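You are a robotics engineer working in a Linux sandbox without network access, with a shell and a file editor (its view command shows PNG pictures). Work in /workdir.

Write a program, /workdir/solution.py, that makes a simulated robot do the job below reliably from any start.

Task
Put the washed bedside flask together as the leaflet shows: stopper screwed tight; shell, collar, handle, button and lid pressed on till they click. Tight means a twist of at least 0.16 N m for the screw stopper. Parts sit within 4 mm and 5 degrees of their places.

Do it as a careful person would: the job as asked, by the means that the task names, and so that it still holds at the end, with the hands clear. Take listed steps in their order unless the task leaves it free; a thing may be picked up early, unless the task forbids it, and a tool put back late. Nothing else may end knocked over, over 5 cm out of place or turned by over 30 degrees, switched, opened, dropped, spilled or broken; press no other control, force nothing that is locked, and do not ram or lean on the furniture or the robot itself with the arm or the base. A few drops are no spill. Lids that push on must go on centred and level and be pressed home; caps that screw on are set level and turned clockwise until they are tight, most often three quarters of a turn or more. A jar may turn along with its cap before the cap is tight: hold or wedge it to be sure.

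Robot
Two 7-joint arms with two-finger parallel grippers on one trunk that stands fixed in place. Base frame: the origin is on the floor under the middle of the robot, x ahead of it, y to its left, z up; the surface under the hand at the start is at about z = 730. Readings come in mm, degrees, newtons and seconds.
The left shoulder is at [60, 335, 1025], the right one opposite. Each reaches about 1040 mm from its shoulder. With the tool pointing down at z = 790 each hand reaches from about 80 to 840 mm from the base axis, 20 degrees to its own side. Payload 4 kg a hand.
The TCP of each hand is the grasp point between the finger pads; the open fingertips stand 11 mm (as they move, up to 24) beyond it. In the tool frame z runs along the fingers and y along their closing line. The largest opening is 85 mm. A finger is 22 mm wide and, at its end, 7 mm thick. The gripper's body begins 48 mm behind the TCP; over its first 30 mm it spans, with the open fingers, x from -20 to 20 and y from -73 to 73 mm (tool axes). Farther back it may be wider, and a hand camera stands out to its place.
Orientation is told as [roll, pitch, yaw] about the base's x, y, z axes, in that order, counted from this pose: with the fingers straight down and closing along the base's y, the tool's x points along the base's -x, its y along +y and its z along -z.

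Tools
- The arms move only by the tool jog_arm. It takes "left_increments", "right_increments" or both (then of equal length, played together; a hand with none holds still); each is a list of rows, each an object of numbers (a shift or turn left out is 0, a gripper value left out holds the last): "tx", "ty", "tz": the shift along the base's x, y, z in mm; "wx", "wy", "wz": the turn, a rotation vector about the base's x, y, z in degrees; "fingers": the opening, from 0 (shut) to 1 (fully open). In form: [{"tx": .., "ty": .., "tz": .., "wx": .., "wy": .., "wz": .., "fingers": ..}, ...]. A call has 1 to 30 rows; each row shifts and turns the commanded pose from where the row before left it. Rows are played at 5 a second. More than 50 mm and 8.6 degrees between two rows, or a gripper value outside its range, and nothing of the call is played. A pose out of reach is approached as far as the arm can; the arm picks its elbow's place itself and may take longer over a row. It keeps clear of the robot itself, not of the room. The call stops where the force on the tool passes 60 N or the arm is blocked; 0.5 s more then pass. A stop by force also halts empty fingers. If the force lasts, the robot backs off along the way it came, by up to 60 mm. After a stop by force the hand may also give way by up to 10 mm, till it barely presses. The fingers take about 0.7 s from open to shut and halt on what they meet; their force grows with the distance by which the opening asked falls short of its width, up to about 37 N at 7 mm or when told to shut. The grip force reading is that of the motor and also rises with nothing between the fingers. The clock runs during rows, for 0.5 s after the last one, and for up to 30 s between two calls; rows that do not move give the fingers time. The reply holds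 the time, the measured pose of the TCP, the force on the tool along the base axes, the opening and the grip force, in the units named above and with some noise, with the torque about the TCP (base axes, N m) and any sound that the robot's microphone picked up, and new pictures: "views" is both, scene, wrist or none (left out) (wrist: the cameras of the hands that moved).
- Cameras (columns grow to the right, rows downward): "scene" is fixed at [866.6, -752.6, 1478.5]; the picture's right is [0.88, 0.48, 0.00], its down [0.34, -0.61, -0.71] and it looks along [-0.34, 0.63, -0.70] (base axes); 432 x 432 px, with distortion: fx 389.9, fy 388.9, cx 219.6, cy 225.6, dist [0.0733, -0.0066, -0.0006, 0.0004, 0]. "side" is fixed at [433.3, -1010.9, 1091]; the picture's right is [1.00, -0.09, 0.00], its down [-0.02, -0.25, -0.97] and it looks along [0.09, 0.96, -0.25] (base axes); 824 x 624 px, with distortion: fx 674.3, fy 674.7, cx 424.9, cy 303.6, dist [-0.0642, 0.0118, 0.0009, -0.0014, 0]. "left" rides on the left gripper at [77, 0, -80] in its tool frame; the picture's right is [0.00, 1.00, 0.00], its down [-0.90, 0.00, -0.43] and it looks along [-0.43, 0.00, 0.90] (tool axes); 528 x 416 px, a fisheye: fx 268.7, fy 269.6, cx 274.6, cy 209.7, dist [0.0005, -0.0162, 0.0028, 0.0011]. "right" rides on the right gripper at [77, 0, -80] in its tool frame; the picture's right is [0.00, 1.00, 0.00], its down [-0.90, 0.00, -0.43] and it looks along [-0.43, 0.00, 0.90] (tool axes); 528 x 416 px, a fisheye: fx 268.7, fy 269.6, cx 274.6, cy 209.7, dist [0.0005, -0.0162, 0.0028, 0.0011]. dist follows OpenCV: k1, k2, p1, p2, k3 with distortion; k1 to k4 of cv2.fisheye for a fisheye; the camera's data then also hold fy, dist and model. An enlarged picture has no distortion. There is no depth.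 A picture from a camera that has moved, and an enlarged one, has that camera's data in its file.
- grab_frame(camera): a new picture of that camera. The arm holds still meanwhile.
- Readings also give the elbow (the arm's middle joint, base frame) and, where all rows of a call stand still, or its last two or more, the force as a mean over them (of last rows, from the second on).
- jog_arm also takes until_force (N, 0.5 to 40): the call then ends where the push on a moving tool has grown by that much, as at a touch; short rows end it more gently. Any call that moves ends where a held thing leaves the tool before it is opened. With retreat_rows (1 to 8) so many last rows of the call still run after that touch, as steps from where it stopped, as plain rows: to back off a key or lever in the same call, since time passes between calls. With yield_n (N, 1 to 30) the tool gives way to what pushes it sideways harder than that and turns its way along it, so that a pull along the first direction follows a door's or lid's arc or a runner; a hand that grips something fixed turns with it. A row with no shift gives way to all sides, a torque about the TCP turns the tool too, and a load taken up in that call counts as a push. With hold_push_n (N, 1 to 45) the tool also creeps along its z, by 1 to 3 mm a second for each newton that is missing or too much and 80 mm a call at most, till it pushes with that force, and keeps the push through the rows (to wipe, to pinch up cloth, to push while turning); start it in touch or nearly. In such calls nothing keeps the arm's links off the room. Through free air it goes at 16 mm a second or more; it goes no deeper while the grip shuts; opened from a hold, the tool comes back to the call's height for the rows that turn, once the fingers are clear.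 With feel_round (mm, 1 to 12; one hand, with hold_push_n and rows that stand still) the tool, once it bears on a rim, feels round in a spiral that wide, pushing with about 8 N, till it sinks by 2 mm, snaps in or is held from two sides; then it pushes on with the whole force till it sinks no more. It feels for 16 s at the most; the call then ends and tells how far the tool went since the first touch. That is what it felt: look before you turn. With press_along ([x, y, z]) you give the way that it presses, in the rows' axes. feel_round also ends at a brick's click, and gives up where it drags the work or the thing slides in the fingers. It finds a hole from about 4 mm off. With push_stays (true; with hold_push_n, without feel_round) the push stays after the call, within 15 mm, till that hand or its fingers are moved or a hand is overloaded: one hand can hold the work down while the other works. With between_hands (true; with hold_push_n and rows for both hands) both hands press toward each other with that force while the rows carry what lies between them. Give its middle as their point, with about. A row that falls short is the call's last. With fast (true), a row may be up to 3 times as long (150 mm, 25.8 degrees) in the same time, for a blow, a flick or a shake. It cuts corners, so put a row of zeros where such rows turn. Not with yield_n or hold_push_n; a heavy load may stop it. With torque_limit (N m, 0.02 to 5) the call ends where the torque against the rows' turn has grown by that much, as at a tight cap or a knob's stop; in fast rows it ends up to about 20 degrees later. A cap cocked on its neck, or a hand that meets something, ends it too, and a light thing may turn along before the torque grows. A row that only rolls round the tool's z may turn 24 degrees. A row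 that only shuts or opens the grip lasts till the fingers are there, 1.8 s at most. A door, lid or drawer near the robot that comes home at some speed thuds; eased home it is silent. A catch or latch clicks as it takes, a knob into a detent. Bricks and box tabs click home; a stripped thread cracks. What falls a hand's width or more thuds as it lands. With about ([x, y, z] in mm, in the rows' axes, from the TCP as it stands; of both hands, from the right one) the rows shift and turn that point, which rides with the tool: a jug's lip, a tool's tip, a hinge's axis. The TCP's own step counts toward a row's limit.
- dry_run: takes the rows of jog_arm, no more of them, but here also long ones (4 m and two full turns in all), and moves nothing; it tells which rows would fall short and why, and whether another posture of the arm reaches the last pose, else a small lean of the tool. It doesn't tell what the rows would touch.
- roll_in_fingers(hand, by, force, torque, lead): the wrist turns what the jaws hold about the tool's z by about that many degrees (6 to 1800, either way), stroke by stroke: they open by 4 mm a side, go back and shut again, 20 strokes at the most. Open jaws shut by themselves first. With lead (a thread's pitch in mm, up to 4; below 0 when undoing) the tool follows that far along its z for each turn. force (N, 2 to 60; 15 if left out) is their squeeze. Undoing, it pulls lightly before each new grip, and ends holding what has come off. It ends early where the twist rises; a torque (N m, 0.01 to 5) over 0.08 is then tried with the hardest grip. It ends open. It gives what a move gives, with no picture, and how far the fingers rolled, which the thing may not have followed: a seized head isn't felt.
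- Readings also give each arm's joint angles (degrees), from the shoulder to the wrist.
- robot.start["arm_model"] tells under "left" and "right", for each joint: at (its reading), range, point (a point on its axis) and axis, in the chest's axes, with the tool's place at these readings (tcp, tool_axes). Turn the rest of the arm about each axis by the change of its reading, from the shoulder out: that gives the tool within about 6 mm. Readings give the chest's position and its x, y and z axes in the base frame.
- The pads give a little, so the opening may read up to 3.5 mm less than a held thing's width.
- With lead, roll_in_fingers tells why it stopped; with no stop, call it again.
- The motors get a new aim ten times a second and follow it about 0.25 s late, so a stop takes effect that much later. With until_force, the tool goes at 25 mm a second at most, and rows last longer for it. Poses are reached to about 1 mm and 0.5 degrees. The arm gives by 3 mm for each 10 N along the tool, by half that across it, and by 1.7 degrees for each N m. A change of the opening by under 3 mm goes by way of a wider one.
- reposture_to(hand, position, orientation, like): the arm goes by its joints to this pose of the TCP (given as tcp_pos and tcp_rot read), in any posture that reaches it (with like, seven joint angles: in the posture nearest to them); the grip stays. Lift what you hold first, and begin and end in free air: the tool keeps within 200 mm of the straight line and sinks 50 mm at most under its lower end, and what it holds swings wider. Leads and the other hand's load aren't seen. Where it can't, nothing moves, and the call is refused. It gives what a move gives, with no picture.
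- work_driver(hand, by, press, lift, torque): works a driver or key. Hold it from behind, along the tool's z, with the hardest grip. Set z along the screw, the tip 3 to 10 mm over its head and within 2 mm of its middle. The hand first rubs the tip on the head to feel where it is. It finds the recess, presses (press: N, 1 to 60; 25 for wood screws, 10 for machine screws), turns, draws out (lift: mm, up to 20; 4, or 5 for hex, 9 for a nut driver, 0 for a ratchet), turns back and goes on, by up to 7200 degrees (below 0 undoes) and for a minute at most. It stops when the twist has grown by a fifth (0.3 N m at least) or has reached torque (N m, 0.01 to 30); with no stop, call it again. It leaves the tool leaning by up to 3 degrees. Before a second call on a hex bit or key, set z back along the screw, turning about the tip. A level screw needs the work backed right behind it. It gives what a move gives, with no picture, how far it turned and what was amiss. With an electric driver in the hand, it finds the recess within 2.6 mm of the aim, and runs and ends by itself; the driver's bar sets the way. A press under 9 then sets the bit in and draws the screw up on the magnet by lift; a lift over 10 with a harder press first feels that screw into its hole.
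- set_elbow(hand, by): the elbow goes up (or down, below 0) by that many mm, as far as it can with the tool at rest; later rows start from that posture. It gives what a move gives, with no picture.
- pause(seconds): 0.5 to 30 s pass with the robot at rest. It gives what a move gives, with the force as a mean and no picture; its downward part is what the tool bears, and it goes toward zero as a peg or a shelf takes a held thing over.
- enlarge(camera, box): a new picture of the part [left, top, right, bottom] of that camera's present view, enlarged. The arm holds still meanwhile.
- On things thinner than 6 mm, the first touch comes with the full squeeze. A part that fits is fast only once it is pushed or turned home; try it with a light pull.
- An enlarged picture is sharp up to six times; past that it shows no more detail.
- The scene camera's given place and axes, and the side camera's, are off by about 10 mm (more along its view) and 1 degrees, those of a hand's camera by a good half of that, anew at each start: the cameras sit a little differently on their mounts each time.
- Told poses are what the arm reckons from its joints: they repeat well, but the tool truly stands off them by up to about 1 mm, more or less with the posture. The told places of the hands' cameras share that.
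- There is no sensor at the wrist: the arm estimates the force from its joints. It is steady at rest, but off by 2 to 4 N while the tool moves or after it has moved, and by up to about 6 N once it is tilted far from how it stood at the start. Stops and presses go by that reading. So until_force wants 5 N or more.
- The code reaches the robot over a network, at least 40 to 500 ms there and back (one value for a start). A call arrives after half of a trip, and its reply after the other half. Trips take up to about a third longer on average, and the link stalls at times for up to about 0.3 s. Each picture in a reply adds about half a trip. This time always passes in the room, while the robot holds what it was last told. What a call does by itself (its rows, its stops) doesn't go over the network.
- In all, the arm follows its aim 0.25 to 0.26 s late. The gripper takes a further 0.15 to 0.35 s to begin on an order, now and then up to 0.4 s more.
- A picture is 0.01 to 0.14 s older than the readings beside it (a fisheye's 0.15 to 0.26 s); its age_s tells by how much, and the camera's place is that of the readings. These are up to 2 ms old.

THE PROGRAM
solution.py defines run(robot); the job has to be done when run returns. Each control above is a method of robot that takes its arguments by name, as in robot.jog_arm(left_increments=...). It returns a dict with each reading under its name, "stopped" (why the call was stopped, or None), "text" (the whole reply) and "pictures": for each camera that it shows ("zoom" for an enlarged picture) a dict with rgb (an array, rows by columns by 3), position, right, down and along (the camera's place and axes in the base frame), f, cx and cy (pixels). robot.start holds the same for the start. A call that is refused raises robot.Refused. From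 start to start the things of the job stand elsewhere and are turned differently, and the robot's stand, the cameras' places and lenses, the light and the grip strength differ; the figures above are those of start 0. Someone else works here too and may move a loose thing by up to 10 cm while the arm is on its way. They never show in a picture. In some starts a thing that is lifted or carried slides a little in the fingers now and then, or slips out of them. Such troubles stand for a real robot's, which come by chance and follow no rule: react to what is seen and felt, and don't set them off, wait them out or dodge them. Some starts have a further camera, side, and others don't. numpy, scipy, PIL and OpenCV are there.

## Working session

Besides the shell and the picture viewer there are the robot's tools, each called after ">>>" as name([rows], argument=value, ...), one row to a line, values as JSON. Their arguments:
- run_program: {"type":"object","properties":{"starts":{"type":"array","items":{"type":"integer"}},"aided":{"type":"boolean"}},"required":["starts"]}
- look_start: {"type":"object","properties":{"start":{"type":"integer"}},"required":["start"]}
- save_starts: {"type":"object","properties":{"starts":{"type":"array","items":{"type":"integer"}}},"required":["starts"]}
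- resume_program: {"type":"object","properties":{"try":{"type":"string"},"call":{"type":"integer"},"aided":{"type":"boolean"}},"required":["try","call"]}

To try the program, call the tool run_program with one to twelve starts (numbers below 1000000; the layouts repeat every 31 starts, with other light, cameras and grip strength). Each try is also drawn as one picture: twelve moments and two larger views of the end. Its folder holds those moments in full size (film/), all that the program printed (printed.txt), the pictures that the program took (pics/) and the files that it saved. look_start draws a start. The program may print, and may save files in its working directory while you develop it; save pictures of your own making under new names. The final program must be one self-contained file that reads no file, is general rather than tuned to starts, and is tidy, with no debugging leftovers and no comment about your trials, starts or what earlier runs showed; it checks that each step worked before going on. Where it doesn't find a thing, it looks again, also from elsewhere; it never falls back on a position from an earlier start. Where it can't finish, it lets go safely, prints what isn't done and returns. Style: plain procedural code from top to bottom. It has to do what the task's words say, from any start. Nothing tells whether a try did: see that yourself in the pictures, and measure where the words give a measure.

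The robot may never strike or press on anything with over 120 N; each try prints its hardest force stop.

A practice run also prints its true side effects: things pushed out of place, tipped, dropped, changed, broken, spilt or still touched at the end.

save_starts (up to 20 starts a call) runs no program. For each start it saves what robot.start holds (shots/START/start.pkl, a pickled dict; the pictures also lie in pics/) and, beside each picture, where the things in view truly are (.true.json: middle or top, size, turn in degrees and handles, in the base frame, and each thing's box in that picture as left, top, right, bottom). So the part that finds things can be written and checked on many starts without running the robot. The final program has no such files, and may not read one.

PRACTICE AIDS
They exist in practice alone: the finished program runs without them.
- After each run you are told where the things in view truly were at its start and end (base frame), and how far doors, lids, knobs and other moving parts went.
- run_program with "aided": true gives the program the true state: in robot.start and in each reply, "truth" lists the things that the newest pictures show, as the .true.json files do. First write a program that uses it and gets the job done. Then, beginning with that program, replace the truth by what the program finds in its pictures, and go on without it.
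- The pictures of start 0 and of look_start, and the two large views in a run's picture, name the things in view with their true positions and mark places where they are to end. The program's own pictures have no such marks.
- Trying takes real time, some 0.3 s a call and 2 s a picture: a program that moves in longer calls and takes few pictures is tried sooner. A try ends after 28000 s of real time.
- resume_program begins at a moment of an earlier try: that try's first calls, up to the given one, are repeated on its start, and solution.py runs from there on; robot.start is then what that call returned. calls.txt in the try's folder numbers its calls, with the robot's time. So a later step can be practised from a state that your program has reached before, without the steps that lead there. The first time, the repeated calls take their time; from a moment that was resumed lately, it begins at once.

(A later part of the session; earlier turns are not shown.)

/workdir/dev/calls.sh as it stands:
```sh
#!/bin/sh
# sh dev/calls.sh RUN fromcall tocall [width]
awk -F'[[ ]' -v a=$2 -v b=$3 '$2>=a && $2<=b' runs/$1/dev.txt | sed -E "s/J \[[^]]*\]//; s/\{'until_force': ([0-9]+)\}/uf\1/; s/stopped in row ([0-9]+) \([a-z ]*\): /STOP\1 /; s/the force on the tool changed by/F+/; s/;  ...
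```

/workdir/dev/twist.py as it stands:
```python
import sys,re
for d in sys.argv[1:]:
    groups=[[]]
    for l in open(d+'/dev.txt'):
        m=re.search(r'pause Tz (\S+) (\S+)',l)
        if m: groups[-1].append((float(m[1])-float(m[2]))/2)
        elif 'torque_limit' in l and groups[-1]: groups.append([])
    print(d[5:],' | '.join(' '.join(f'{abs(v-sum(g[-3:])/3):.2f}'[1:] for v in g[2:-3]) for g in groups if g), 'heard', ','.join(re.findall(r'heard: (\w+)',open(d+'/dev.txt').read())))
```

>>> run_program(starts=[144,124,95,97,99,101,102,104,105,106])

```text
start 144: the program ran to its end; ended at 708 s after 326 calls; force stops 0; side effects: none; picture: runs/036_start144/film.png
truly, at the start (base frame, mm): flask foot middle [497.0, 271.0, 741.0], turned 49.0 degrees; rubber cushion middle [652.0, -119.0, 742.0], turned -94.0 degrees; glass liner middle [590.0, 199.0, 811.0], turned -92.0 degrees; cork spacer middle [731.0, 161.0, 740.0], turned -61.0 degrees; neck seal middle [457.0, -12.0, 737.0], turned -176.0 degrees; tea strainer middle [704.0, -59.0, 764.0], turned -40.0 degrees; steel shell middle [448.0, 134.0, 805.0], turned -145.0 degrees; spout collar middle [586.0, 36.0, 762.0], turned -38.0 degrees; flask handle middle [786.0, -104.0, 788.0], turned -180.0 degrees; screw stopper middle [551.0, -71.0, 747.0], turned -155.0 degrees; pour button middle [828.0, 33.0, 741.0], turned 160.0 degrees; steel lid middle [851.0, -218.0, 753.0], turned 142.0 degrees; door lever middle [644.0, 801.0, 1021.0], turned to -0.0 degrees (shut 0.0, open 40.0)
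truly, at the end (base frame, mm): flask foot middle [497.0, 272.0, 741.0], turned 49.0 degrees; rubber cushion middle [497.0, 272.0, 754.0], turned -169.0 degrees; glass liner middle [497.0, 272.0, 847.0], turned -92.0 degrees; cork spacer middle [498.0, 272.0, 897.0], turned -47.0 degrees; neck seal middle [497.0, 272.0, 925.0], turned -146.0 degrees; tea strainer middle [497.0, 272.0, 922.0], turned -43.0 degrees; steel shell middle [497.0, 272.0, 817.0], turned -130.0 degrees; spout collar middle [498.0, 276.0, 914.0], turned 84.0 degrees; flask handle middle [503.0, 335.0, 865.0], turned 85.0 degrees; screw stopper middle [497.0, 272.0, 955.0], turned 51.0 degrees; pour button middle [497.0, 272.0, 973.0], turned 145.0 degrees; steel lid middle [497.0, 272.0, 970.0], turned -158.0 degrees; door lever middle [644.0, 801.0, 1021.0], turned to -0.0 degrees (shut 0.0, open 40.0)
truly, parts that move: door lever turns from 0 (shut) to 40 (open) degrees: -0 at the start, -0 to -0 on the way, -0 at the end; room light switch rocker turns from -7 (shut) to 7 (open) degrees: 7 at the start, 7 to 7 on the way, 7 at the end
The flask is put together.

start 124: the program ran to its end; ended at 742 s after 320 calls; force stops 0; side effects: none; picture: runs/036_start124/film.png
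truly, at the start (base frame, mm): flask foot middle [603.0, 11.0, 741.0], turned -55.0 degrees; rubber cushion middle [767.0, -94.0, 742.0], turned -24.0 degrees; glass liner middle [582.0, 141.0, 811.0], turned -177.0 degrees; cork spacer middle [412.0, -63.0, 740.0], turned 27.0 degrees; neck seal middle [345.0, 14.0, 737.0], turned -108.0 degrees; tea strainer middle [684.0, -331.0, 764.0], turned 74.0 degrees; steel shell middle [451.0, 81.0, 805.0], turned -143.0 degrees; spout collar middle [629.0, -159.0, 762.0], turned -119.0 degrees; flask handle middle [771.0, -329.0, 788.0], turned 112.0 degrees; screw stopper middle [371.0, -139.0, 747.0], turned 52.0 degrees; pour button middle [797.0, -410.0, 741.0], turned -94.0 degrees; steel lid middle [842.0, -189.0, 753.0], turned -145.0 degrees
truly, at the end (base frame, mm): flask foot middle [526.0, -39.0, 741.0], turned -55.0 degrees; rubber cushion middle [526.0, -39.0, 754.0], turned -4.0 degrees; glass liner middle [526.0, -39.0, 847.0], turned 169.0 degrees; cork spacer middle [526.0, -39.0, 897.0], turned 42.0 degrees; neck seal middle [526.0, -39.0, 925.0], turned -93.0 degrees; tea strainer middle [526.0, -39.0, 922.0], turned 103.0 degrees; steel shell middle [526.0, -39.0, 817.0], turned -158.0 degrees; spout collar middle [525.0, -43.0, 914.0], turned -104.0 degrees; flask handle middle [511.0, -100.0, 865.0], turned -103.0 degrees; screw stopper middle [526.0, -39.0, 955.0], turned -113.0 degrees; pour button middle [526.0, -39.0, 973.0], turned -49.0 degrees; steel lid middle [526.0, -39.0, 971.0], turned -130.0 degrees; door lever middle [609.0, 625.0, 1021.0], turned to -0.0 degrees (shut 0.0, open 40.0); door middle [404.0, 829.0, 999.0], turned to 0.0 degrees (shut 0.0, open 100.0); room light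 switch rocker middle [838.0, 343.0, 1243.0], turned to 7.0 degrees (shut -7.0, open 7.0)
truly, parts that move: room light switch rocker turns from -7 (shut) to 7 (open) degrees: 7 at the start, 7 to 7 on the way, 7 at the end; door lever turns from 0 (shut) to 40 (open) degrees: -0 at the start, -0 to -0 on the way, -0 at the end; door turns from 0 (shut) to 100 (open) degrees: 0 at the start, 0 to 0 on the way, 0 at the end
cushion: it is not where it was
The flask is put together.

start 95: the program ran to its end; ended at 1299 s after 522 calls; force stops 0; side effects: none; picture: runs/036_start95/film.png
truly, at the start (base frame, mm): flask foot middle [672.0, 104.0, 741.0], turned -106.0 degrees; rubber cushion middle [519.0, 279.0, 742.0], turned -172.0 degrees; glass liner middle [629.0, -80.0, 811.0], turned 25.0 degrees; cork spacer middle [518.0, -23.0, 740.0], turned 6.0 degrees; neck seal middle [371.0, 124.0, 737.0], turned 63.0 degrees; tea strainer middle [910.0, 0.0, 764.0], turned -152.0 degrees; steel shell middle [441.0, 186.0, 805.0], turned -126.0 degrees; spout collar middle [773.0, -36.0, 762.0], turned 36.0 degrees; flask handle middle [864.0, -158.0, 788.0], turned -18.0 degrees; screw stopper middle [609.0, -253.0, 747.0], turned 8.0 degrees; pour button middle [596.0, 14.0, 741.0], turned -85.0 degrees; steel lid middle [676.0, -184.0, 753.0], turned 26.0 degrees; leaflet middle [807.0, 282.0, 863.0], turned -41.0 degrees
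truly, at the end (base frame, mm): flask foot middle [435.0, 43.0, 741.0], turned -121.0 degrees; rubber cushion middle [434.0, 44.0, 754.0], turned 159.0 degrees; glass liner middle [435.0, 43.0, 847.0], turned 40.0 degrees; cork spacer middle [435.0, 44.0, 897.0], turned 21.0 degrees; neck seal middle [435.0, 44.0, 925.0], turned 48.0 degrees; tea strainer middle [435.0, 44.0, 922.0], turned -105.0 degrees; steel shell middle [435.0, 43.0, 817.0], turned -141.0 degrees; spout collar middle [435.0, 47.0, 914.0], turned 90.0 degrees; flask handle middle [435.0, 106.0, 865.0], turned 89.0 degrees; screw stopper middle [435.0, 43.0, 955.0], turned -142.0 degrees; pour button middle [435.0, 43.0, 973.0], turned -84.0 degrees; steel lid middle [435.0, 43.0, 970.0], turned 57.0 degrees; door lever middle [609.0, 766.0, 1021.0], turned to -0.0 degrees (shut 0.0, open 40.0); room light switch rocker middle [838.0, 485.0, 1243.0], turned to 7.0 degrees (shut -7.0, open 7.0)
truly, parts that move: room light switch rocker turns from -7 (shut) to 7 (open) degrees: 7 at the start, 7 to 7 on the way, 7 at the end; door lever turns from 0 (shut) to 40 (open) degrees: -0 at the start, -0 to -0 on the way, -0 at the end
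handle: it is not where it was
strainer: stopped in row 4 (left hand): the held thing left the tool; the commanded pose i
The flask is put together.

start 97: the program ran to its end; ended at 680 s after 334 calls; force stops 0; side effects: none; picture: runs/036_start97/film.png
truly, at the start (base frame, mm): flask foot middle [598.0, -235.0, 741.0], turned -169.0 degrees; rubber cushion middle [710.0, -48.0, 742.0], turned -168.0 degrees; glass liner middle [467.0, 138.0, 811.0], turned -76.0 degrees; cork spacer middle [588.0, 81.0, 740.0], turned -74.0 degrees; neck seal middle [335.0, 69.0, 737.0], turned 18.0 degrees; tea strainer middle [725.0, -243.0, 764.0], turned 114.0 degrees; steel shell middle [524.0, 233.0, 805.0], turned 69.0 degrees; spout collar middle [870.0, -124.0, 762.0], turned 133.0 degrees; flask handle middle [669.0, 10.0, 788.0], turned -4.0 degrees; screw stopper middle [389.0, 23.0, 747.0], turned -45.0 degrees; pour button middle [620.0, -44.0, 741.0], turned -83.0 degrees; steel lid middle [547.0, -114.0, 753.0], turned 144.0 degrees; leaflet middle [797.0, 199.0, 863.0], turned -48.0 degrees
truly, at the end (base frame, mm): flask foot middle [496.0, -5.0, 741.0], turned -140.0 degrees; rubber cushion middle [496.0, -5.0, 754.0], turned -154.0 degrees; glass liner middle [496.0, -5.0, 847.0], turned -92.0 degrees; cork spacer middle [496.0, -5.0, 897.0], turned -89.0 degrees; neck seal middle [496.0, -5.0, 925.0], turned 2.0 degrees; tea strainer middle [496.0, -5.0, 922.0], turned 144.0 degrees; steel shell middle [496.0, -5.0, 817.0], turned 38.0 degrees; spout collar middle [496.0, -1.0, 914.0], turned 89.0 degrees; flask handle middle [497.0, 58.0, 865.0], turned 88.0 degrees; screw stopper middle [496.0, -5.0, 955.0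], turned 120.0 degrees; pour button middle [496.0, -5.0, 973.0], turned -83.0 degrees; steel lid middle [496.0, -5.0, 970.0], turned 144.0 degrees; door lever middle [609.0, 695.0, 1021.0], turned to -0.0 degrees (shut 0.0, open 40.0); room light switch rocker middle [838.0, 414.0, 1243.0], turned to 7.0 degrees (shut -7.0, open 7.0)
truly, parts that move: room light switch rocker turns from -7 (shut) to 7 (open) degrees: 7 at the start, 7 to 7 on the way, 7 at the end; door lever turns from 0 (shut) to 40 (open) degrees: -0 at the start, -0 to -0 on the way, -0 at the end
collar: it is turned differently
The flask is put together.

start 99: the program ran to its end; ended at 719 s after 371 calls; force stops 0; side effects: none; picture: runs/036_start99/film.png
truly, at the start (base frame, mm): flask foot middle [639.0, -81.0, 741.0], turned -144.0 degrees; rubber cushion middle [419.0, -66.0, 742.0], turned -106.0 degrees; glass liner middle [789.0, -29.0, 811.0], turned -29.0 degrees; cork spacer middle [549.0, -12.0, 740.0], turned 41.0 degrees; neck seal middle [675.0, 60.0, 737.0], turned 10.0 degrees; tea strainer middle [573.0, 75.0, 764.0], turned 154.0 degrees; steel shell middle [462.0, 92.0, 805.0], turned 31.0 degrees; spout collar middle [757.0, -192.0, 762.0], turned -42.0 degrees; flask handle middle [944.0, -166.0, 788.0], turned -58.0 degrees; screw stopper middle [566.0, -167.0, 747.0], turned -82.0 degrees; pour button middle [636.0, -188.0, 741.0], turned -143.0 degrees; steel lid middle [662.0, -326.0, 753.0], turned 80.0 degrees
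truly, at the end (base frame, mm): flask foot middle [496.0, -99.0, 741.0], turned -144.0 degrees; rubber cushion middle [496.0, -100.0, 754.0], turned -122.0 degrees; glass liner middle [495.0, -100.0, 847.0], turned -60.0 degrees; cork spacer middle [496.0, -99.0, 897.0], turned 41.0 degrees; neck seal middle [496.0, -100.0, 925.0], turned -5.0 degrees; tea strainer middle [495.0, -99.0, 922.0], turned 138.0 degrees; steel shell middle [496.0, -99.0, 817.0], turned 16.0 degrees; spout collar middle [497.0, -96.0, 914.0], turned 74.0 degrees; flask handle middle [513.0, -39.0, 865.0], turned 74.0 degrees; screw stopper middle [496.0, -99.0, 955.0], turned 112.0 degrees; pour button middle [496.0, -99.0, 973.0], turned -128.0 degrees; steel lid middle [496.0, -99.0, 970.0], turned 110.0 degrees; door lever middle [644.0, 660.0, 1021.0], turned to -0.0 degrees (shut 0.0, open 40.0); door middle [440.0, 864.0, 999.0], turned to 0.0 degrees (shut 0.0, open 100.0)
truly, parts that move: room light switch rocker turns from -7 (shut) to 7 (open) degrees: 7 at the start, 7 to 7 on the way, 7 at the end; door lever turns from 0 (shut) to 40 (open) degrees: -0 at the start, -0 to -0 on the way, -0 at the end; door turns from 0 (shut) to 100 (open) degrees: 0 at the start, 0 to 0 on the way, 0 at the end
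The flask is put together.

start 101: the program ran to its end; ended at 891 s after 390 calls; force stops 0; side effects: none; picture: runs/036_start101/film.png
truly, at the start (base frame, mm): flask foot middle [709.0, -146.0, 741.0], turned 95.0 degrees; rubber cushion middle [323.0, 2.0, 742.0], turned -21.0 degrees; glass liner middle [405.0, 118.0, 811.0], turned 55.0 degrees; cork spacer middle [484.0, -155.0, 740.0], turned 126.0 degrees; neck seal middle [509.0, 76.0, 737.0], turned -28.0 degrees; tea strainer middle [799.0, -432.0, 764.0], turned 21.0 degrees; steel shell middle [539.0, -26.0, 805.0], turned 148.0 degrees; spout collar middle [858.0, -319.0, 762.0], turned 159.0 degrees; flask handle middle [629.0, -313.0, 788.0], turned 56.0 degrees; screw stopper middle [606.0, -179.0, 747.0], turned -42.0 degrees; pour button middle [683.0, -243.0, 741.0], turned 72.0 degrees; steel lid middle [729.0, -355.0, 753.0], turned 115.0 degrees; leaflet middle [822.0, 167.0, 863.0], turned -41.0 degrees
truly, at the end (base frame, mm): flask foot middle [401.0, -64.0, 741.0], turned 110.0 degrees; rubber cushion middle [402.0, -64.0, 754.0], turned -37.0 degrees; glass liner middle [403.0, -64.0, 847.0], turned 39.0 degrees; cork spacer middle [402.0, -64.0, 897.0], turned 141.0 degrees; neck seal middle [402.0, -64.0, 925.0], turned -27.0 degrees; tea strainer middle [402.0, -64.0, 922.0], turned -1.0 degrees; steel shell middle [401.0, -64.0, 817.0], turned 148.0 degrees; spout collar middle [400.0, -61.0, 914.0], turned 119.0 degrees; flask handle middle [371.0, -9.0, 865.0], turned 119.0 degrees; screw stopper middle [401.0, -64.0, 955.0], turned 122.0 degrees; pour button middle [401.0, -64.0, 973.0], turned 102.0 degrees; steel lid middle [401.0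, -64.0, 971.0], turned 160.0 degrees; door lever middle [609.0, 625.0, 1021.0], turned to -0.0 degrees (shut 0.0, open 40.0); door middle [404.0, 829.0, 999.0], turned to 0.0 degrees (shut 0.0, open 100.0); room light switch rocker middle [838.0, 343.0, 1243.0], turned to 7.0 degrees (shut -7.0, open 7.0)
truly, parts that move: room light switch rocker turns from -7 (shut) to 7 (open) degrees: 7 at the start, 7 to 7 on the way, 7 at the end; door lever turns from 0 (shut) to 40 (open) degrees: -0 at the start, -0 to -0 on the way, -0 at the end; door turns from 0 (shut) to 100 (open) degrees: 0 at the start, 0 to 0 on the way, 0 at the end
collar: it is turned differently
collar: it is not where it was
strainer: stopped in row 6 (right hand): the held thing left the tool; the commanded pose 
The flask is put together.

start 102: the program ran to its end; ended at 632 s after 316 calls; force stops 0; side effects: none; picture: runs/036_start102/film.png
truly, at the start (base frame, mm): flask foot middle [454.0, -88.0, 741.0], turned -122.0 degrees; rubber cushion middle [488.0, -232.0, 742.0], turned -47.0 degrees; glass liner middle [516.0, 76.0, 811.0], turned 106.0 degrees; cork spacer middle [328.0, -2.0, 740.0], turned 111.0 degrees; neck seal middle [433.0, 11.0, 737.0], turned 7.0 degrees; tea strainer middle [378.0, 130.0, 764.0], turned 12.0 degrees; steel shell middle [648.0, 168.0, 805.0], turned 45.0 degrees; spout collar middle [619.0, -210.0, 762.0], turned 108.0 degrees; flask handle middle [419.0, -426.0, 788.0], turned 21.0 degrees; screw stopper middle [326.0, -218.0, 747.0], turned 97.0 degrees; pour button middle [529.0, -309.0, 741.0], turned -157.0 degrees; steel lid middle [344.0, -314.0, 753.0], turned 177.0 degrees; shower gel bottle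 middle [410.0, -500.0, 794.0], turned -87.0 degrees; shampoo bottle middle [540.0, -505.0, 794.0], turned -85.0 degrees; conditioner bottle middle [415.0, -590.0, 794.0], turned -96.0 degrees; leaflet middle [835.0, -59.0, 863.0], turned -94.0 degrees
truly, at the end (base frame, mm): flask foot middle [455.0, -87.0, 741.0], turned -122.0 degrees; rubber cushion middle [455.0, -86.0, 754.0], turned -32.0 degrees; glass liner middle [455.0, -87.0, 847.0], turned 91.0 degrees; cork spacer middle [455.0, -87.0, 897.0], turned 111.0 degrees; neck seal middle [455.0, -87.0, 925.0], turned 7.0 degrees; tea strainer middle [455.0, -87.0, 922.0], turned -18.0 degrees; steel shell middle [455.0, -87.0, 817.0], turned 15.0 degrees; spout collar middle [453.0, -84.0, 914.0], turned 120.0 degrees; flask handle middle [424.0, -33.0, 865.0], turned 119.0 degrees; screw stopper middle [455.0, -87.0, 955.0], turned -69.0 degrees; pour button middle [455.0, -87.0, 973.0], turned -127.0 degrees; steel lid middle [455.0, -87.0, 970.0], turned -152.0 degrees; shower gel bottle middle [410.0, -500.0, 794.0], turned -87.0 degrees; shampoo bottle middle [540.0, -505.0, 794.0], turned -85.0 degrees; conditioner bottle middle [415.0, -590.0, 794.0], turned -96.0 degrees; drip dish middle [635.0, -565.0, 739.0], turned -88.0 degrees
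The flask is put together.

start 104: the program ran to its end; ended at 708 s after 335 calls; force stops 0; side effects: none; picture: runs/036_start104/film.png
truly, at the start (base frame, mm): flask foot middle [335.0, 75.0, 741.0], turned 77.0 degrees; rubber cushion middle [245.0, -127.0, 742.0], turned 52.0 degrees; glass liner middle [511.0, 172.0, 811.0], turned 107.0 degrees; cork spacer middle [608.0, 324.0, 740.0], turned 154.0 degrees; neck seal middle [256.0, 292.0, 737.0], turned -75.0 degrees; tea strainer middle [273.0, 177.0, 764.0], turned -65.0 degrees; steel shell middle [419.0, 269.0, 805.0], turned 79.0 degrees; spout collar middle [507.0, 45.0, 762.0], turned 29.0 degrees; flask handle middle [385.0, -48.0, 788.0], turned -65.0 degrees; screw stopper middle [524.0, -288.0, 747.0], turned -179.0 degrees; pour button middle [306.0, -6.0, 741.0], turned 150.0 degrees; steel lid middle [343.0, -202.0, 753.0], turned -73.0 degrees; leaflet middle [736.0, 7.0, 863.0], turned -100.0 degrees; shampoo bottle middle [440.0, -405.0, 794.0], turned -85.0 degrees; shower gel bottle middle [310.0, -400.0, 794.0], turned -87.0 degrees
truly, at the end (base frame, mm): flask foot middle [509.0, -89.0, 741.0], turned 48.0 degrees; rubber cushion middle [509.0, -89.0, 754.0], turned 82.0 degrees; glass liner middle [508.0, -89.0, 847.0], turned 122.0 degrees; cork spacer middle [509.0, -89.0, 897.0], turned 109.0 degrees; neck seal middle [509.0, -89.0, 925.0], turned -120.0 degrees; tea strainer middle [509.0, -89.0, 922.0], turned -110.0 degrees; steel shell middle [509.0, -89.0, 817.0], turned 49.0 degrees; spout collar middle [510.0, -93.0, 914.0], turned -75.0 degrees; flask handle middle [526.0, -150.0, 865.0], turned -74.0 degrees; screw stopper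 middle [509.0, -89.0, 955.0], turned 31.0 degrees; pour button middle [509.0, -89.0, 973.0], turned 120.0 degrees; steel lid middle [509.0, -89.0, 970.0], turned -58.0 degrees; shampoo bottle middle [440.0, -405.0, 794.0], turned -85.0 degrees; conditioner bottle middle [315.0, -490.0, 794.0], turned -96.0 degrees; shower gel bottle middle [310.0, -400.0, 794.0], turned -87.0 degrees; drip dish middle [535.0, -465.0, 739.0], turned -88.0 degrees
The flask is put together.

start 105: the program ran to its end; ended at 721 s after 357 calls; force stops 0; side effects: none; picture: runs/036_start105/film.png
truly, at the start (base frame, mm): flask foot middle [519.0, 62.0, 741.0], turned 158.0 degrees; rubber cushion middle [746.0, -263.0, 742.0], turned 153.0 degrees; glass liner middle [484.0, 206.0, 811.0], turned -163.0 degrees; cork spacer middle [654.0, -124.0, 740.0], turned -34.0 degrees; neck seal middle [411.0, 29.0, 737.0], turned 1.0 degrees; tea strainer middle [603.0, -184.0, 764.0], turned -124.0 degrees; steel shell middle [598.0, -31.0, 805.0], turned 48.0 degrees; spout collar middle [757.0, -46.0, 762.0], turned 145.0 degrees; flask handle middle [945.0, -158.0, 788.0], turned 43.0 degrees; screw stopper middle [661.0, -317.0, 747.0], turned -176.0 degrees; pour button middle [531.0, -180.0, 741.0], turned -13.0 degrees; steel lid middle [828.0, -335.0, 753.0], turned -70.0 degrees; leaflet middle [884.0, 146.0, 863.0], turned -46.0 degrees
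truly, at the end (base frame, mm): flask foot middle [519.0, 62.0, 741.0], turned 157.0 degrees; rubber cushion middle [520.0, 62.0, 754.0], turned -177.0 degrees; glass liner middle [520.0, 63.0, 847.0], turned -178.0 degrees; cork spacer middle [519.0, 62.0, 897.0], turned -19.0 degrees; neck seal middle [519.0, 62.0, 925.0], turned 2.0 degrees; tea strainer middle [519.0, 63.0, 922.0], turned -95.0 degrees; steel shell middle [519.0, 62.0, 817.0], turned 63.0 degrees; spout collar middle [518.0, 66.0, 914.0], turned 105.0 degrees; flask handle middle [503.0, 124.0, 865.0], turned 105.0 degrees; screw stopper middle [519.0, 62.0, 955.0], turned 49.0 degrees; pour button middle [519.0, 62.0, 973.0], turned 17.0 degrees; steel lid middle [519.0, 62.0, 970.0], turned -25.0 degrees; door lever middle [609.0, 695.0, 1021.0], turned to -0.0 degrees (shut 0.0, open 40.0); room light switch rocker middle [838.0, 414.0, 1243.0], turned to 7.0 degrees (shut -7.0, open 7.0)
truly, parts that move: room light switch rocker turns from -7 (shut) to 7 (open) degrees: 7 at the start, 7 to 7 on the way, 7 at the end; door lever turns from 0 (shut) to 40 (open) degrees: -0 at the start, -0 to -0 on the way, -0 at the end
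POP
The flask is put together.

start 106: the program ran to its end; ended at 709 s after 351 calls; force stops 0; side effects: none; picture: runs/036_start106/film.png
truly, at the start (base frame, mm): flask foot middle [557.0, 42.0, 741.0], turned 123.0 degrees; rubber cushion middle [555.0, -160.0, 742.0], turned -79.0 degrees; glass liner middle [609.0, 215.0, 811.0], turned 81.0 degrees; cork spacer middle [398.0, 186.0, 740.0], turned -148.0 degrees; neck seal middle [315.0, 128.0, 737.0], turned 42.0 degrees; tea strainer middle [430.0, 83.0, 764.0], turned -5.0 degrees; steel shell middle [503.0, 264.0, 805.0], turned -47.0 degrees; spout collar middle [647.0, -70.0, 762.0], turned 91.0 degrees; flask handle middle [710.0, -160.0, 788.0], turned 49.0 degrees; screw stopper middle [730.0, -2.0, 747.0], turned -30.0 degrees; pour button middle [689.0, 91.0, 741.0], turned 12.0 degrees; steel lid middle [854.0, -230.0, 753.0], turned -168.0 degrees; leaflet middle [819.0, 308.0, 863.0], turned -52.0 degrees
truly, at the end (base frame, mm): flask foot middle [558.0, 43.0, 741.0], turned 122.0 degrees; rubber cushion middle [558.0, 44.0, 754.0], turned -65.0 degrees; glass liner middle [559.0, 44.0, 847.0], turned 66.0 degrees; cork spacer middle [558.0, 44.0, 897.0], turned -164.0 degrees; neck seal middle [559.0, 44.0, 925.0], turned 11.0 degrees; tea strainer middle [559.0, 44.0, 922.0], turned -5.0 degrees; steel shell middle [558.0, 43.0, 817.0], turned -62.0 degrees; spout collar middle [557.0, 47.0, 914.0], turned 104.0 degrees; flask handle middle [543.0, 105.0, 865.0], turned 104.0 degrees; screw stopper middle [558.0, 44.0, 955.0], turned 149.0 degrees; pour button middle [558.0, 44.0, 973.0], turned -3.0 degrees; steel lid middle [558.0, 44.0, 970.0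], turned -138.0 degrees; door lever middle [609.0, 766.0, 1021.0], turned to -0.0 degrees (shut 0.0, open 40.0)
truly, parts that move: door lever turns from 0 (shut) to 40 (open) degrees: -0 at the start, -0 to -0 on the way, -0 at the end
The flask is put together.
```

```bash
cd /workdir; cp -r src src_036; python dev/twist.py runs/036_start* | cut -c1-200; grep -n "pop" runs/036_start105/dev.txt | cut -c1-80; grep -h "TROUBLE\|INSPECT" runs/036_start95/dev.txt runs/036_start101/dev.txt | cut -c1-110
```

```text
036_start101 .04 .20 .49 .39 .23 .39 .40 .31 .37 heard snap,snap,snap,snap,snap
036_start102 .02 .28 .27 .54 .43 .53 .43 .31 .38 .49 heard snap,snap,snap,snap,snap
036_start104 .10 .15 .30 .30 .09 .21 .20 .28 .16 .29 .33 .35 .23 .31 heard snap,snap,snap,snap,snap
036_start105 .06 .30 .29 .26 .27 .27 .81 .59 .56 .67 .64 .56 .54 heard snap,snap,snap,pop,snap,snap,snap
036_start106 .10 .12 .08 .01 .04 .06 .02 .07 .04 .03 .04 .05 .00 .02 .01 .02 | .05 .22 .42 .27 .52 .29 .46 .23 .22 heard snap,snap,snap,snap,snap
036_start124 .12 .34 .20 .41 .77 .78 .73 .70 .75 .70 .56 heard snap,snap,snap,snap,snap
036_start144 .05 .35 .33 .47 .44 .52 .41 .46 .73 .72 heard snap,snap,snap,snap,snap
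036_start95 .01 .20 .17 .27 .42 .41 .34 .33 .27 .32 .35 heard snap,snap,snap,snap,snap
036_start97 .06 .25 .17 .28 .58 .47 .52 .36 .21 .48 .29 heard snap,snap,snap,snap,snap
036_start99 .01 .23 .31 .32 .35 .35 .14 .34 .32 .13 .06 .15 .17 .14 .31 .36 .18 .37 .38 .33 .38 .40 .48 .43 .25 .38 heard snap,snap,snap,snap,snap
272:[237 499s]     jog l 25 {'torque_limit': 0.24} [519.5, 62.9, 978.1] [0.1, -0
[181 416s] TROUBLE handle: it is not where it was
[188 434s] INSPECT handle 0.16 [520.2 -65.6 755.7] axis [-0.  1.  0.] [0.09, 0.13, 0.12, 0.16, 0.11, 0.09, 0.0
[201 503s] INSPECT handle 0.50 [512.5  11.8 756.5] axis [-0.  1. -0.] [0.22, 0.4, 0.4, 0.5, 0.4, 0.21, 0.17, 0
[224 568s] INSPECT handle 0.41 [513.6 -89.8 788.2] axis [0. 0. 1.] [0.41, 0.14, 0.12, 0.13, 0.12, 0.11, 0.14, 
[237 634s] INSPECT handle 0.18 [ 517.8 -215.9  788.2] axis [0. 0. 1.] [0.18, 0.17, 0.17, 0.18, 0.22, 0.18, 0.0
[261 691s] INSPECT handle 0.00 [ 931.7 -612.   755.1] axis [ 0.7 -0.7  0. ] [] 
[261 691s] INSPECT handle 0.00 [ 862.1 -542.8  755.1] axis [ 0.7 -0.7  0. ] [] 
[288 774s] TROUBLE strainer: stopped in row 4 (left hand): the held thing left the tool; the commanded pose is
[294 786s] INSPECT strainer 0.10 [925.4 -17.6 763.8] axis [0. 0. 1.] [0.12, 0.07, 0.04, 0.09, 0.05, 0.07] 
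[307 828s] INSPECT strainer 0.72 [975.1 -61.4 747.6] axis [0.9 0.4 0.1] [0.17, 0.68, 0.23, 0.72, 0.24, 0.21] 
[331 887s] INSPECT strainer 0.70 [515.5 -87.  747.6] axis [-0.1  1.   0.1] [0.21, 0.68, 0.27, 0.7, 0.32, 0.22]
[353 948s] INSPECT strainer 0.75 [532.2 -81.3 747.6] axis [0.9 0.4 0.1] [0.16, 0.76, 0.3, 0.75, 0.32, 0.18] 
[376 1007s] INSPECT strainer 0.70 [515.  -86.8 763.8] axis [0. 0. 1.] [0.7, 0.26, 0.2, 0.25, 0.19, 0.3] 
[522 1299s] TROUBLE The flask is put together.
[127 258s] TROUBLE collar: it is turned differently
[129 265s] TROUBLE collar: it is not where it was
[136 279s] INSPECT collar 0.05 [ 842.8 -341.   766.7] axis [-0.1  1.  -0.3] [0.05, 0.08, 0.07, 0.09, 0.09, 0.0
[148 341s] INSPECT collar 0.79 [ 779.  -286.9  761.8] axis [0. 0. 1.] [0.79, 0.2, 0.21, 0.19, 0.21, 0.19, 0.16
[213 494s] TROUBLE strainer: stopped in row 6 (right hand): the held thing left the tool; the commanded pose i
[220 506s] INSPECT strainer 0.05 [ 778.4 -399.4  763.8] axis [0. 0. 1.] [0.08, 0.08, 0.08, 0.05, 0.07, 0.11] 
[233 537s] INSPECT strainer 0.80 [ 925.6 -319.   747.1] axis [0.7 0.7 0.1] [0.21, 0.78, 0.26, 0.8, 0.31, 0.22]
[255 595s] INSPECT strainer 0.59 [504.1  48.7 747.1] axis [0.7 0.7 0.1] [0.2, 0.6, 0.27, 0.59, 0.29, 0.18] 
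[276 652s] INSPECT strainer 0.88 [545.7 -20.3 763.8] axis [0. 0. 1.] [0.88, 0.25, 0.27, 0.28, 0.28, 0.42] 
[390 891s] TROUBLE The flask is put together.
```

```bash
cd /workdir && sh dev/calls.sh 036_start105 222 268 170 | grep -v " pau " ; echo; sh dev/calls.sh 036_start95 165 182 190
```

```text
[222 460s] jog r 3 uf6 [519.5,61.2,980.1] [0.1,0.0,-30.0] F [-1.6,0.4,-1.5] Tz 0.0 op 45.1 43.1 
[223 462s] jog r 3 [519.6,61.2,980.2] [0.1,0.1,-30.0] F [-1.0,-0.3,-0.6] Tz 0.04 op 57.1 0.2 
[224 464s] jog r 6 [519.2,61.4,1025.9] [0.1,0.0,-30.0] F [-1.0,1.3,-2.2] Tz -0.19 op 57.1 0.1 
[225 464s] SIGHT stopper ok 0.87 [518.9 61.7 944.5] moved [-0.3 0.3 0. ] 
[225 464s] ===== fasten stopper
[225 464s] FASTEN stopper 0.0 ('left','right')
[226 469s] jog r 20 [449.8,-450.1,1059.8] [0.1,-0.1,-87.0] F [-1.2,1.1,0.0] Tz -0.07 op 57.1 0.0 
[227 473s] jog l 17 [519.5,60.4,1022.0] [0.0,-0.2,-110.7] F [0.8,-0.6,0.0] Tz 0.1 op 61.9 0.1 
[228 481s] jog r 30 [539.4,-12.1,964.2] [-2.5,-87.8,108.0] F [1.3,-0.1,-2.7] Tz 0.04 op 85.2 0.0 
[229 483s] jog r 5 [539.7,-12.6,898.2] [3.8,-88.0,101.6] F [0.9,0.8,-0.7] Tz 0.14 op 85.2 0.1 
[230 483s] SIGHT stopper ok 0.84 [518.4 61.9 944.5] moved [-0.8 0.5 0. ] 
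[231 485s] jog r 4 [531.9,11.9,897.9] [3.7,-88.0,101.6] F [3.0,0.2,-3.2] Tz 0.24 op 85.2 0.1 
[232 488s] jog r 12 uf8 [520.4,55.8,896.9] [3.6,-88.0,101.8] F [3.0,-0.1,0.2] Tz 0.29 op 85.2 0.0 
[233 489s] jog r 3 [520.4,55.0,896.9] [1.5,-88.1,103.8] F [2.1,-0.7,3.3] Tz 0.2 op 78.8 43.2 
[234 489s] SIGHT stopper ok 0.85 [518.4 62.1 944.5] moved [0.1 0.2 0. ] 
[235 492s] jog l 7 [518.0,62.5,980.1] [0.0,-0.2,-110.7] F [1.5,-1.2,0.8] Tz 0.27 op 61.9 0.0 
[236 494s] jog l 3 [518.3,61.8,980.3] [0.1,0.2,-110.7] F [0.5,0.4,-0.4] Tz 0.19 op 45.6 43.0 
[237 499s] jog l 25 {'torque_limit': 0.24} [519.5,62.9,978.1] [0.1,-0.2,48.9] F [1.5,2.2,-0.6] Tz 0.25 op 45.6 43.0 heard: pop
[238 501s] jog l 3 [519.1,62.1,978.2] [0.1,-0.1,49.2] F [0.8,0.2,-0.6] Tz 0.14 op 57.6 0.0 
[239 507s] jog l 28 [517.9,61.3,977.7] [0.0,0.0,-110.9] F [1.0,-0.8,-0.4] Tz 0.2 op 57.6 0.1 
[240 509s] jog l 3 [518.1,61.2,978.0] [0.0,0.0,-110.6] F [1.4,0.4,-0.4] Tz 0.22 op 45.6 44.2 
[241 514s] jog l 25 {'torque_limit': 0.24} [519.3,63.6,975.9] [0.0,-0.2,49.1] F [1.8,2.8,0.4] Tz 0.24 op 45.6 43.4 
[242 516s] jog l 3 [517.6,61.8,976.0] [-0.1,0.2,49.5] F [0.0,-0.9,-0.3] Tz 0.25 op 58.3 0.1 
[243 522s] jog l 27 [518.3,61.5,975.8] [-0.2,-0.1,-110.8] F [-0.2,-0.8,-0.2] Tz 0.09 op 58.3 0.1 
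[244 524s] jog l 3 [518.3,61.4,976.1] [-0.1,-0.1,-110.9] F [-0.1,-0.7,1.9] Tz 0.09 op 45.1 43.0 
[245 530s] jog l 25 {'torque_limit': 0.24} [518.5,63.1,974.9] [-0.2,-0.3,123.8] F [-0.6,1.3,2.5] Tz -0.01 op 45.1 44.2 STOP18 the torque grew by the amount asked
[246 532s] jog l 3 [518.5,63.1,974.9] [-0.2,-0.3,123.7] F [0.2,-0.7,0.7] Tz 0.13 op 58.3 0.0 
[247 533s] pause Tz 0.11 0.1 F [0.5,-0.5,0.6] [1.3,0.9,-0.7] None
[248 534s] pause Tz 0.07 0.09 F [0.0,-0.9,0.5] [1.3,0.7,-0.8] None
[249 535s] pause Tz 0.08 0.12 F [0.1,-0.7,1.1] [1.5,0.8,-0.6] None
[250 537s] jog l 3 [518.6,63.2,975.1] [-0.2,-0.3,123.8] F [-0.1,-0.2,1.0] Tz 0.02 op 45.1 43.0 
[251 537s] jog l 1 [518.8,63.3,975.0] [-0.2,-0.2,121.6] F [0.7,-0.2,1.0] Tz 0.43 op 45.1 43.5 
[252 538s] pause Tz 0.44 0.0 F [0.3,-0.6,0.7] [2.4,1.0,0.3] None
[253 539s] jog l 1 [518.9,63.4,975.0] [-0.2,-0.2,118.4] F [0.3,-0.4,-0.5] Tz 0.35 op 45.1 43.1 
[254 540s] pause Tz 0.36 -0.06 F [0.5,-1.3,-0.9] [2.2,1.0,0.4] None
[255 541s] jog l 1 [518.9,63.4,975.0] [-0.2,-0.2,115.5] F [0.2,-0.7,1.3] Tz 0.45 op 45.1 42.9 
[256 542s] pause Tz 0.32 -0.04 F [0.1,-0.8,-0.8] [1.3,1.8,0.2] None
[257 543s] jog l 1 [519.0,63.5,974.9] [-0.2,-0.2,112.6] F [0.3,-0.5,0.7] Tz 0.4 op 45.1 43.5 
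[258 544s] pause Tz 0.35 -0.03 F [1.3,-0.8,-0.3] [2.1,0.7,-0.7] None
[259 545s] jog l 1 [519.0,63.5,974.8] [-0.2,-0.1,109.3] F [1.2,-0.6,0.3] Tz 0.37 op 45.1 43.1 
[260 546s] pause Tz 0.36 -0.02 F [0.1,-1.2,-0.8] [2.3,0.4,-0.8] None
[261 547s] jog l 1 [519.1,63.3,974.7] [-0.2,-0.2,107.4] F [1.3,-0.5,-0.8] Tz 0.91 op 45.1 42.9 
[262 548s] pause Tz 0.88 -0.57 F [1.2,-1.2,-1.5] [0.6,1.1,-2.2] None
[263 549s] pause Tz 0.71 -0.31 F [1.8,-0.5,-0.8] [1.7,0.7,-1.5] None
[264 550s] pause Tz 0.67 -0.29 F [1.0,-0.4,-0.6] [2.0,0.4,-2.2] None
[265 551s] pause Tz 0.81 -0.37 F [1.1,-0.6,-0.5] [2.0,0.1,-1.4] None
[266 552s] pause Tz 0.78 -0.33 F [1.7,-0.3,0.0] [1.6,0.6,-1.1] None
[267 554s] pause Tz 0.79 -0.16 F [0.2,0.3,-0.1] [2.7,0.4,-1.9] None
[268 554s] pause Tz 0.76 -0.15 F [0.8,0.2,0.8] [2.9,-0.1,-2.0] None

[165 381s] jog r 19 [865.7,-158.3,897.5] [0.0,40.2,164.2] F [1.1,1.6,-0.5] Tz -0.34 op 34.4 0.1 
[166 381s] SIGHT handle ok 0.80 [ 864.1 -158.2 730. ] moved [-0.9 0.1 0. ] 
[167 383s] jog r 3 [865.0,-158.6,880.3] [-0.1,39.8,162.2] F [-0.5,1.2,-0.1] Tz -0.17 op 34.4 0.0 
[168 385s] jog r 6 uf10 [864.4,-158.6,850.3] [0.0,39.8,162.2] F [1.0,1.0,-0.9] Tz -0.21 op 34.4 0.1 
[169 387s] jog r 3 [864.5,-158.6,850.3] [0.0,39.8,162.2] F [0.9,1.4,-0.1] Tz -0.25 op 18.0 25.5 
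[171 393s] jog r 24 [512.4,-85.2,880.3] [-0.1,40.1,-89.8] F [0.1,1.3,1.3] Tz -0.36 op 18.0 26.2 
[172 397s] set r 0 {'by': 107.0933056335864} [512.5,-85.2,880.1] [-0.1,40.1,-89.8] F [0.4,2.0,-0.8] Tz -0.19 op 18.0 25.7 
[173 397s] GRIP handle SLID 0.62 [0.51,0.51,0.75,0.82] d [-14.3 -1.7 14.1] -0.0 
[174 399s] jog r 3 [514.3,-83.5,886.5] [-0.1,40.1,-89.9] F [1.0,1.2,-0.1] Tz -0.35 op 18.0 26.6 
[175 402s] jog r 15 uf6 [514.3,-83.1,869.5] [0.0,40.0,-89.8] F [1.1,1.1,2.2] Tz -0.07 op 18.0 25.8 STOP15 F+ as much as was asked
[176 404s] jog r 3 uf6 [514.1,-82.9,869.5] [0.0,39.8,-89.6] F [1.0,2.5,0.3] Tz -0.03 op 18.0 25.5 STOP3 F+ as much as was asked
[177 406s] jog r 3 [514.2,-83.0,869.5] [0.0,39.8,-89.6] F [1.5,2.4,-0.4] Tz -0.04 op 30.0 0.0 
[178 408s] jog r 4 [513.9,-82.9,897.6] [0.0,39.8,-89.6] F [1.3,0.8,0.2] Tz -0.13 op 30.0 0.0 
[178 408s] ===== handle
[178 408s] PLAN handle 1.2 left tilt 0.0 goal [435.2 105.8 805.5] 90.0
[179 411s] jog r 15 [450.1,-449.8,1060.9] [0.3,0.0,-112.9] F [1.2,1.1,-0.1] Tz 0.13 op 30.0 0.1 
[180 416s] jog l 20 [514.0,-74.1,895.9] [-0.3,-0.2,90.0] F [0.7,-0.2,-0.3] Tz 0.03 op 33.6 0.1 
[181 416s] SIGHT handle MISS 0.21 [512.1 -71.4 730. ] moved [-2. 14.7 0. ] 
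[181 416s] TROUBLE handle: it is not where it was
[181 416s] ===== search handle
[182 422s] jog l 20 [449.7,449.9,1059.9] [-0.3,0.0,148.7] F [0.7,-0.2,-0.6] Tz 0.06 op 33.6 0.0 
```

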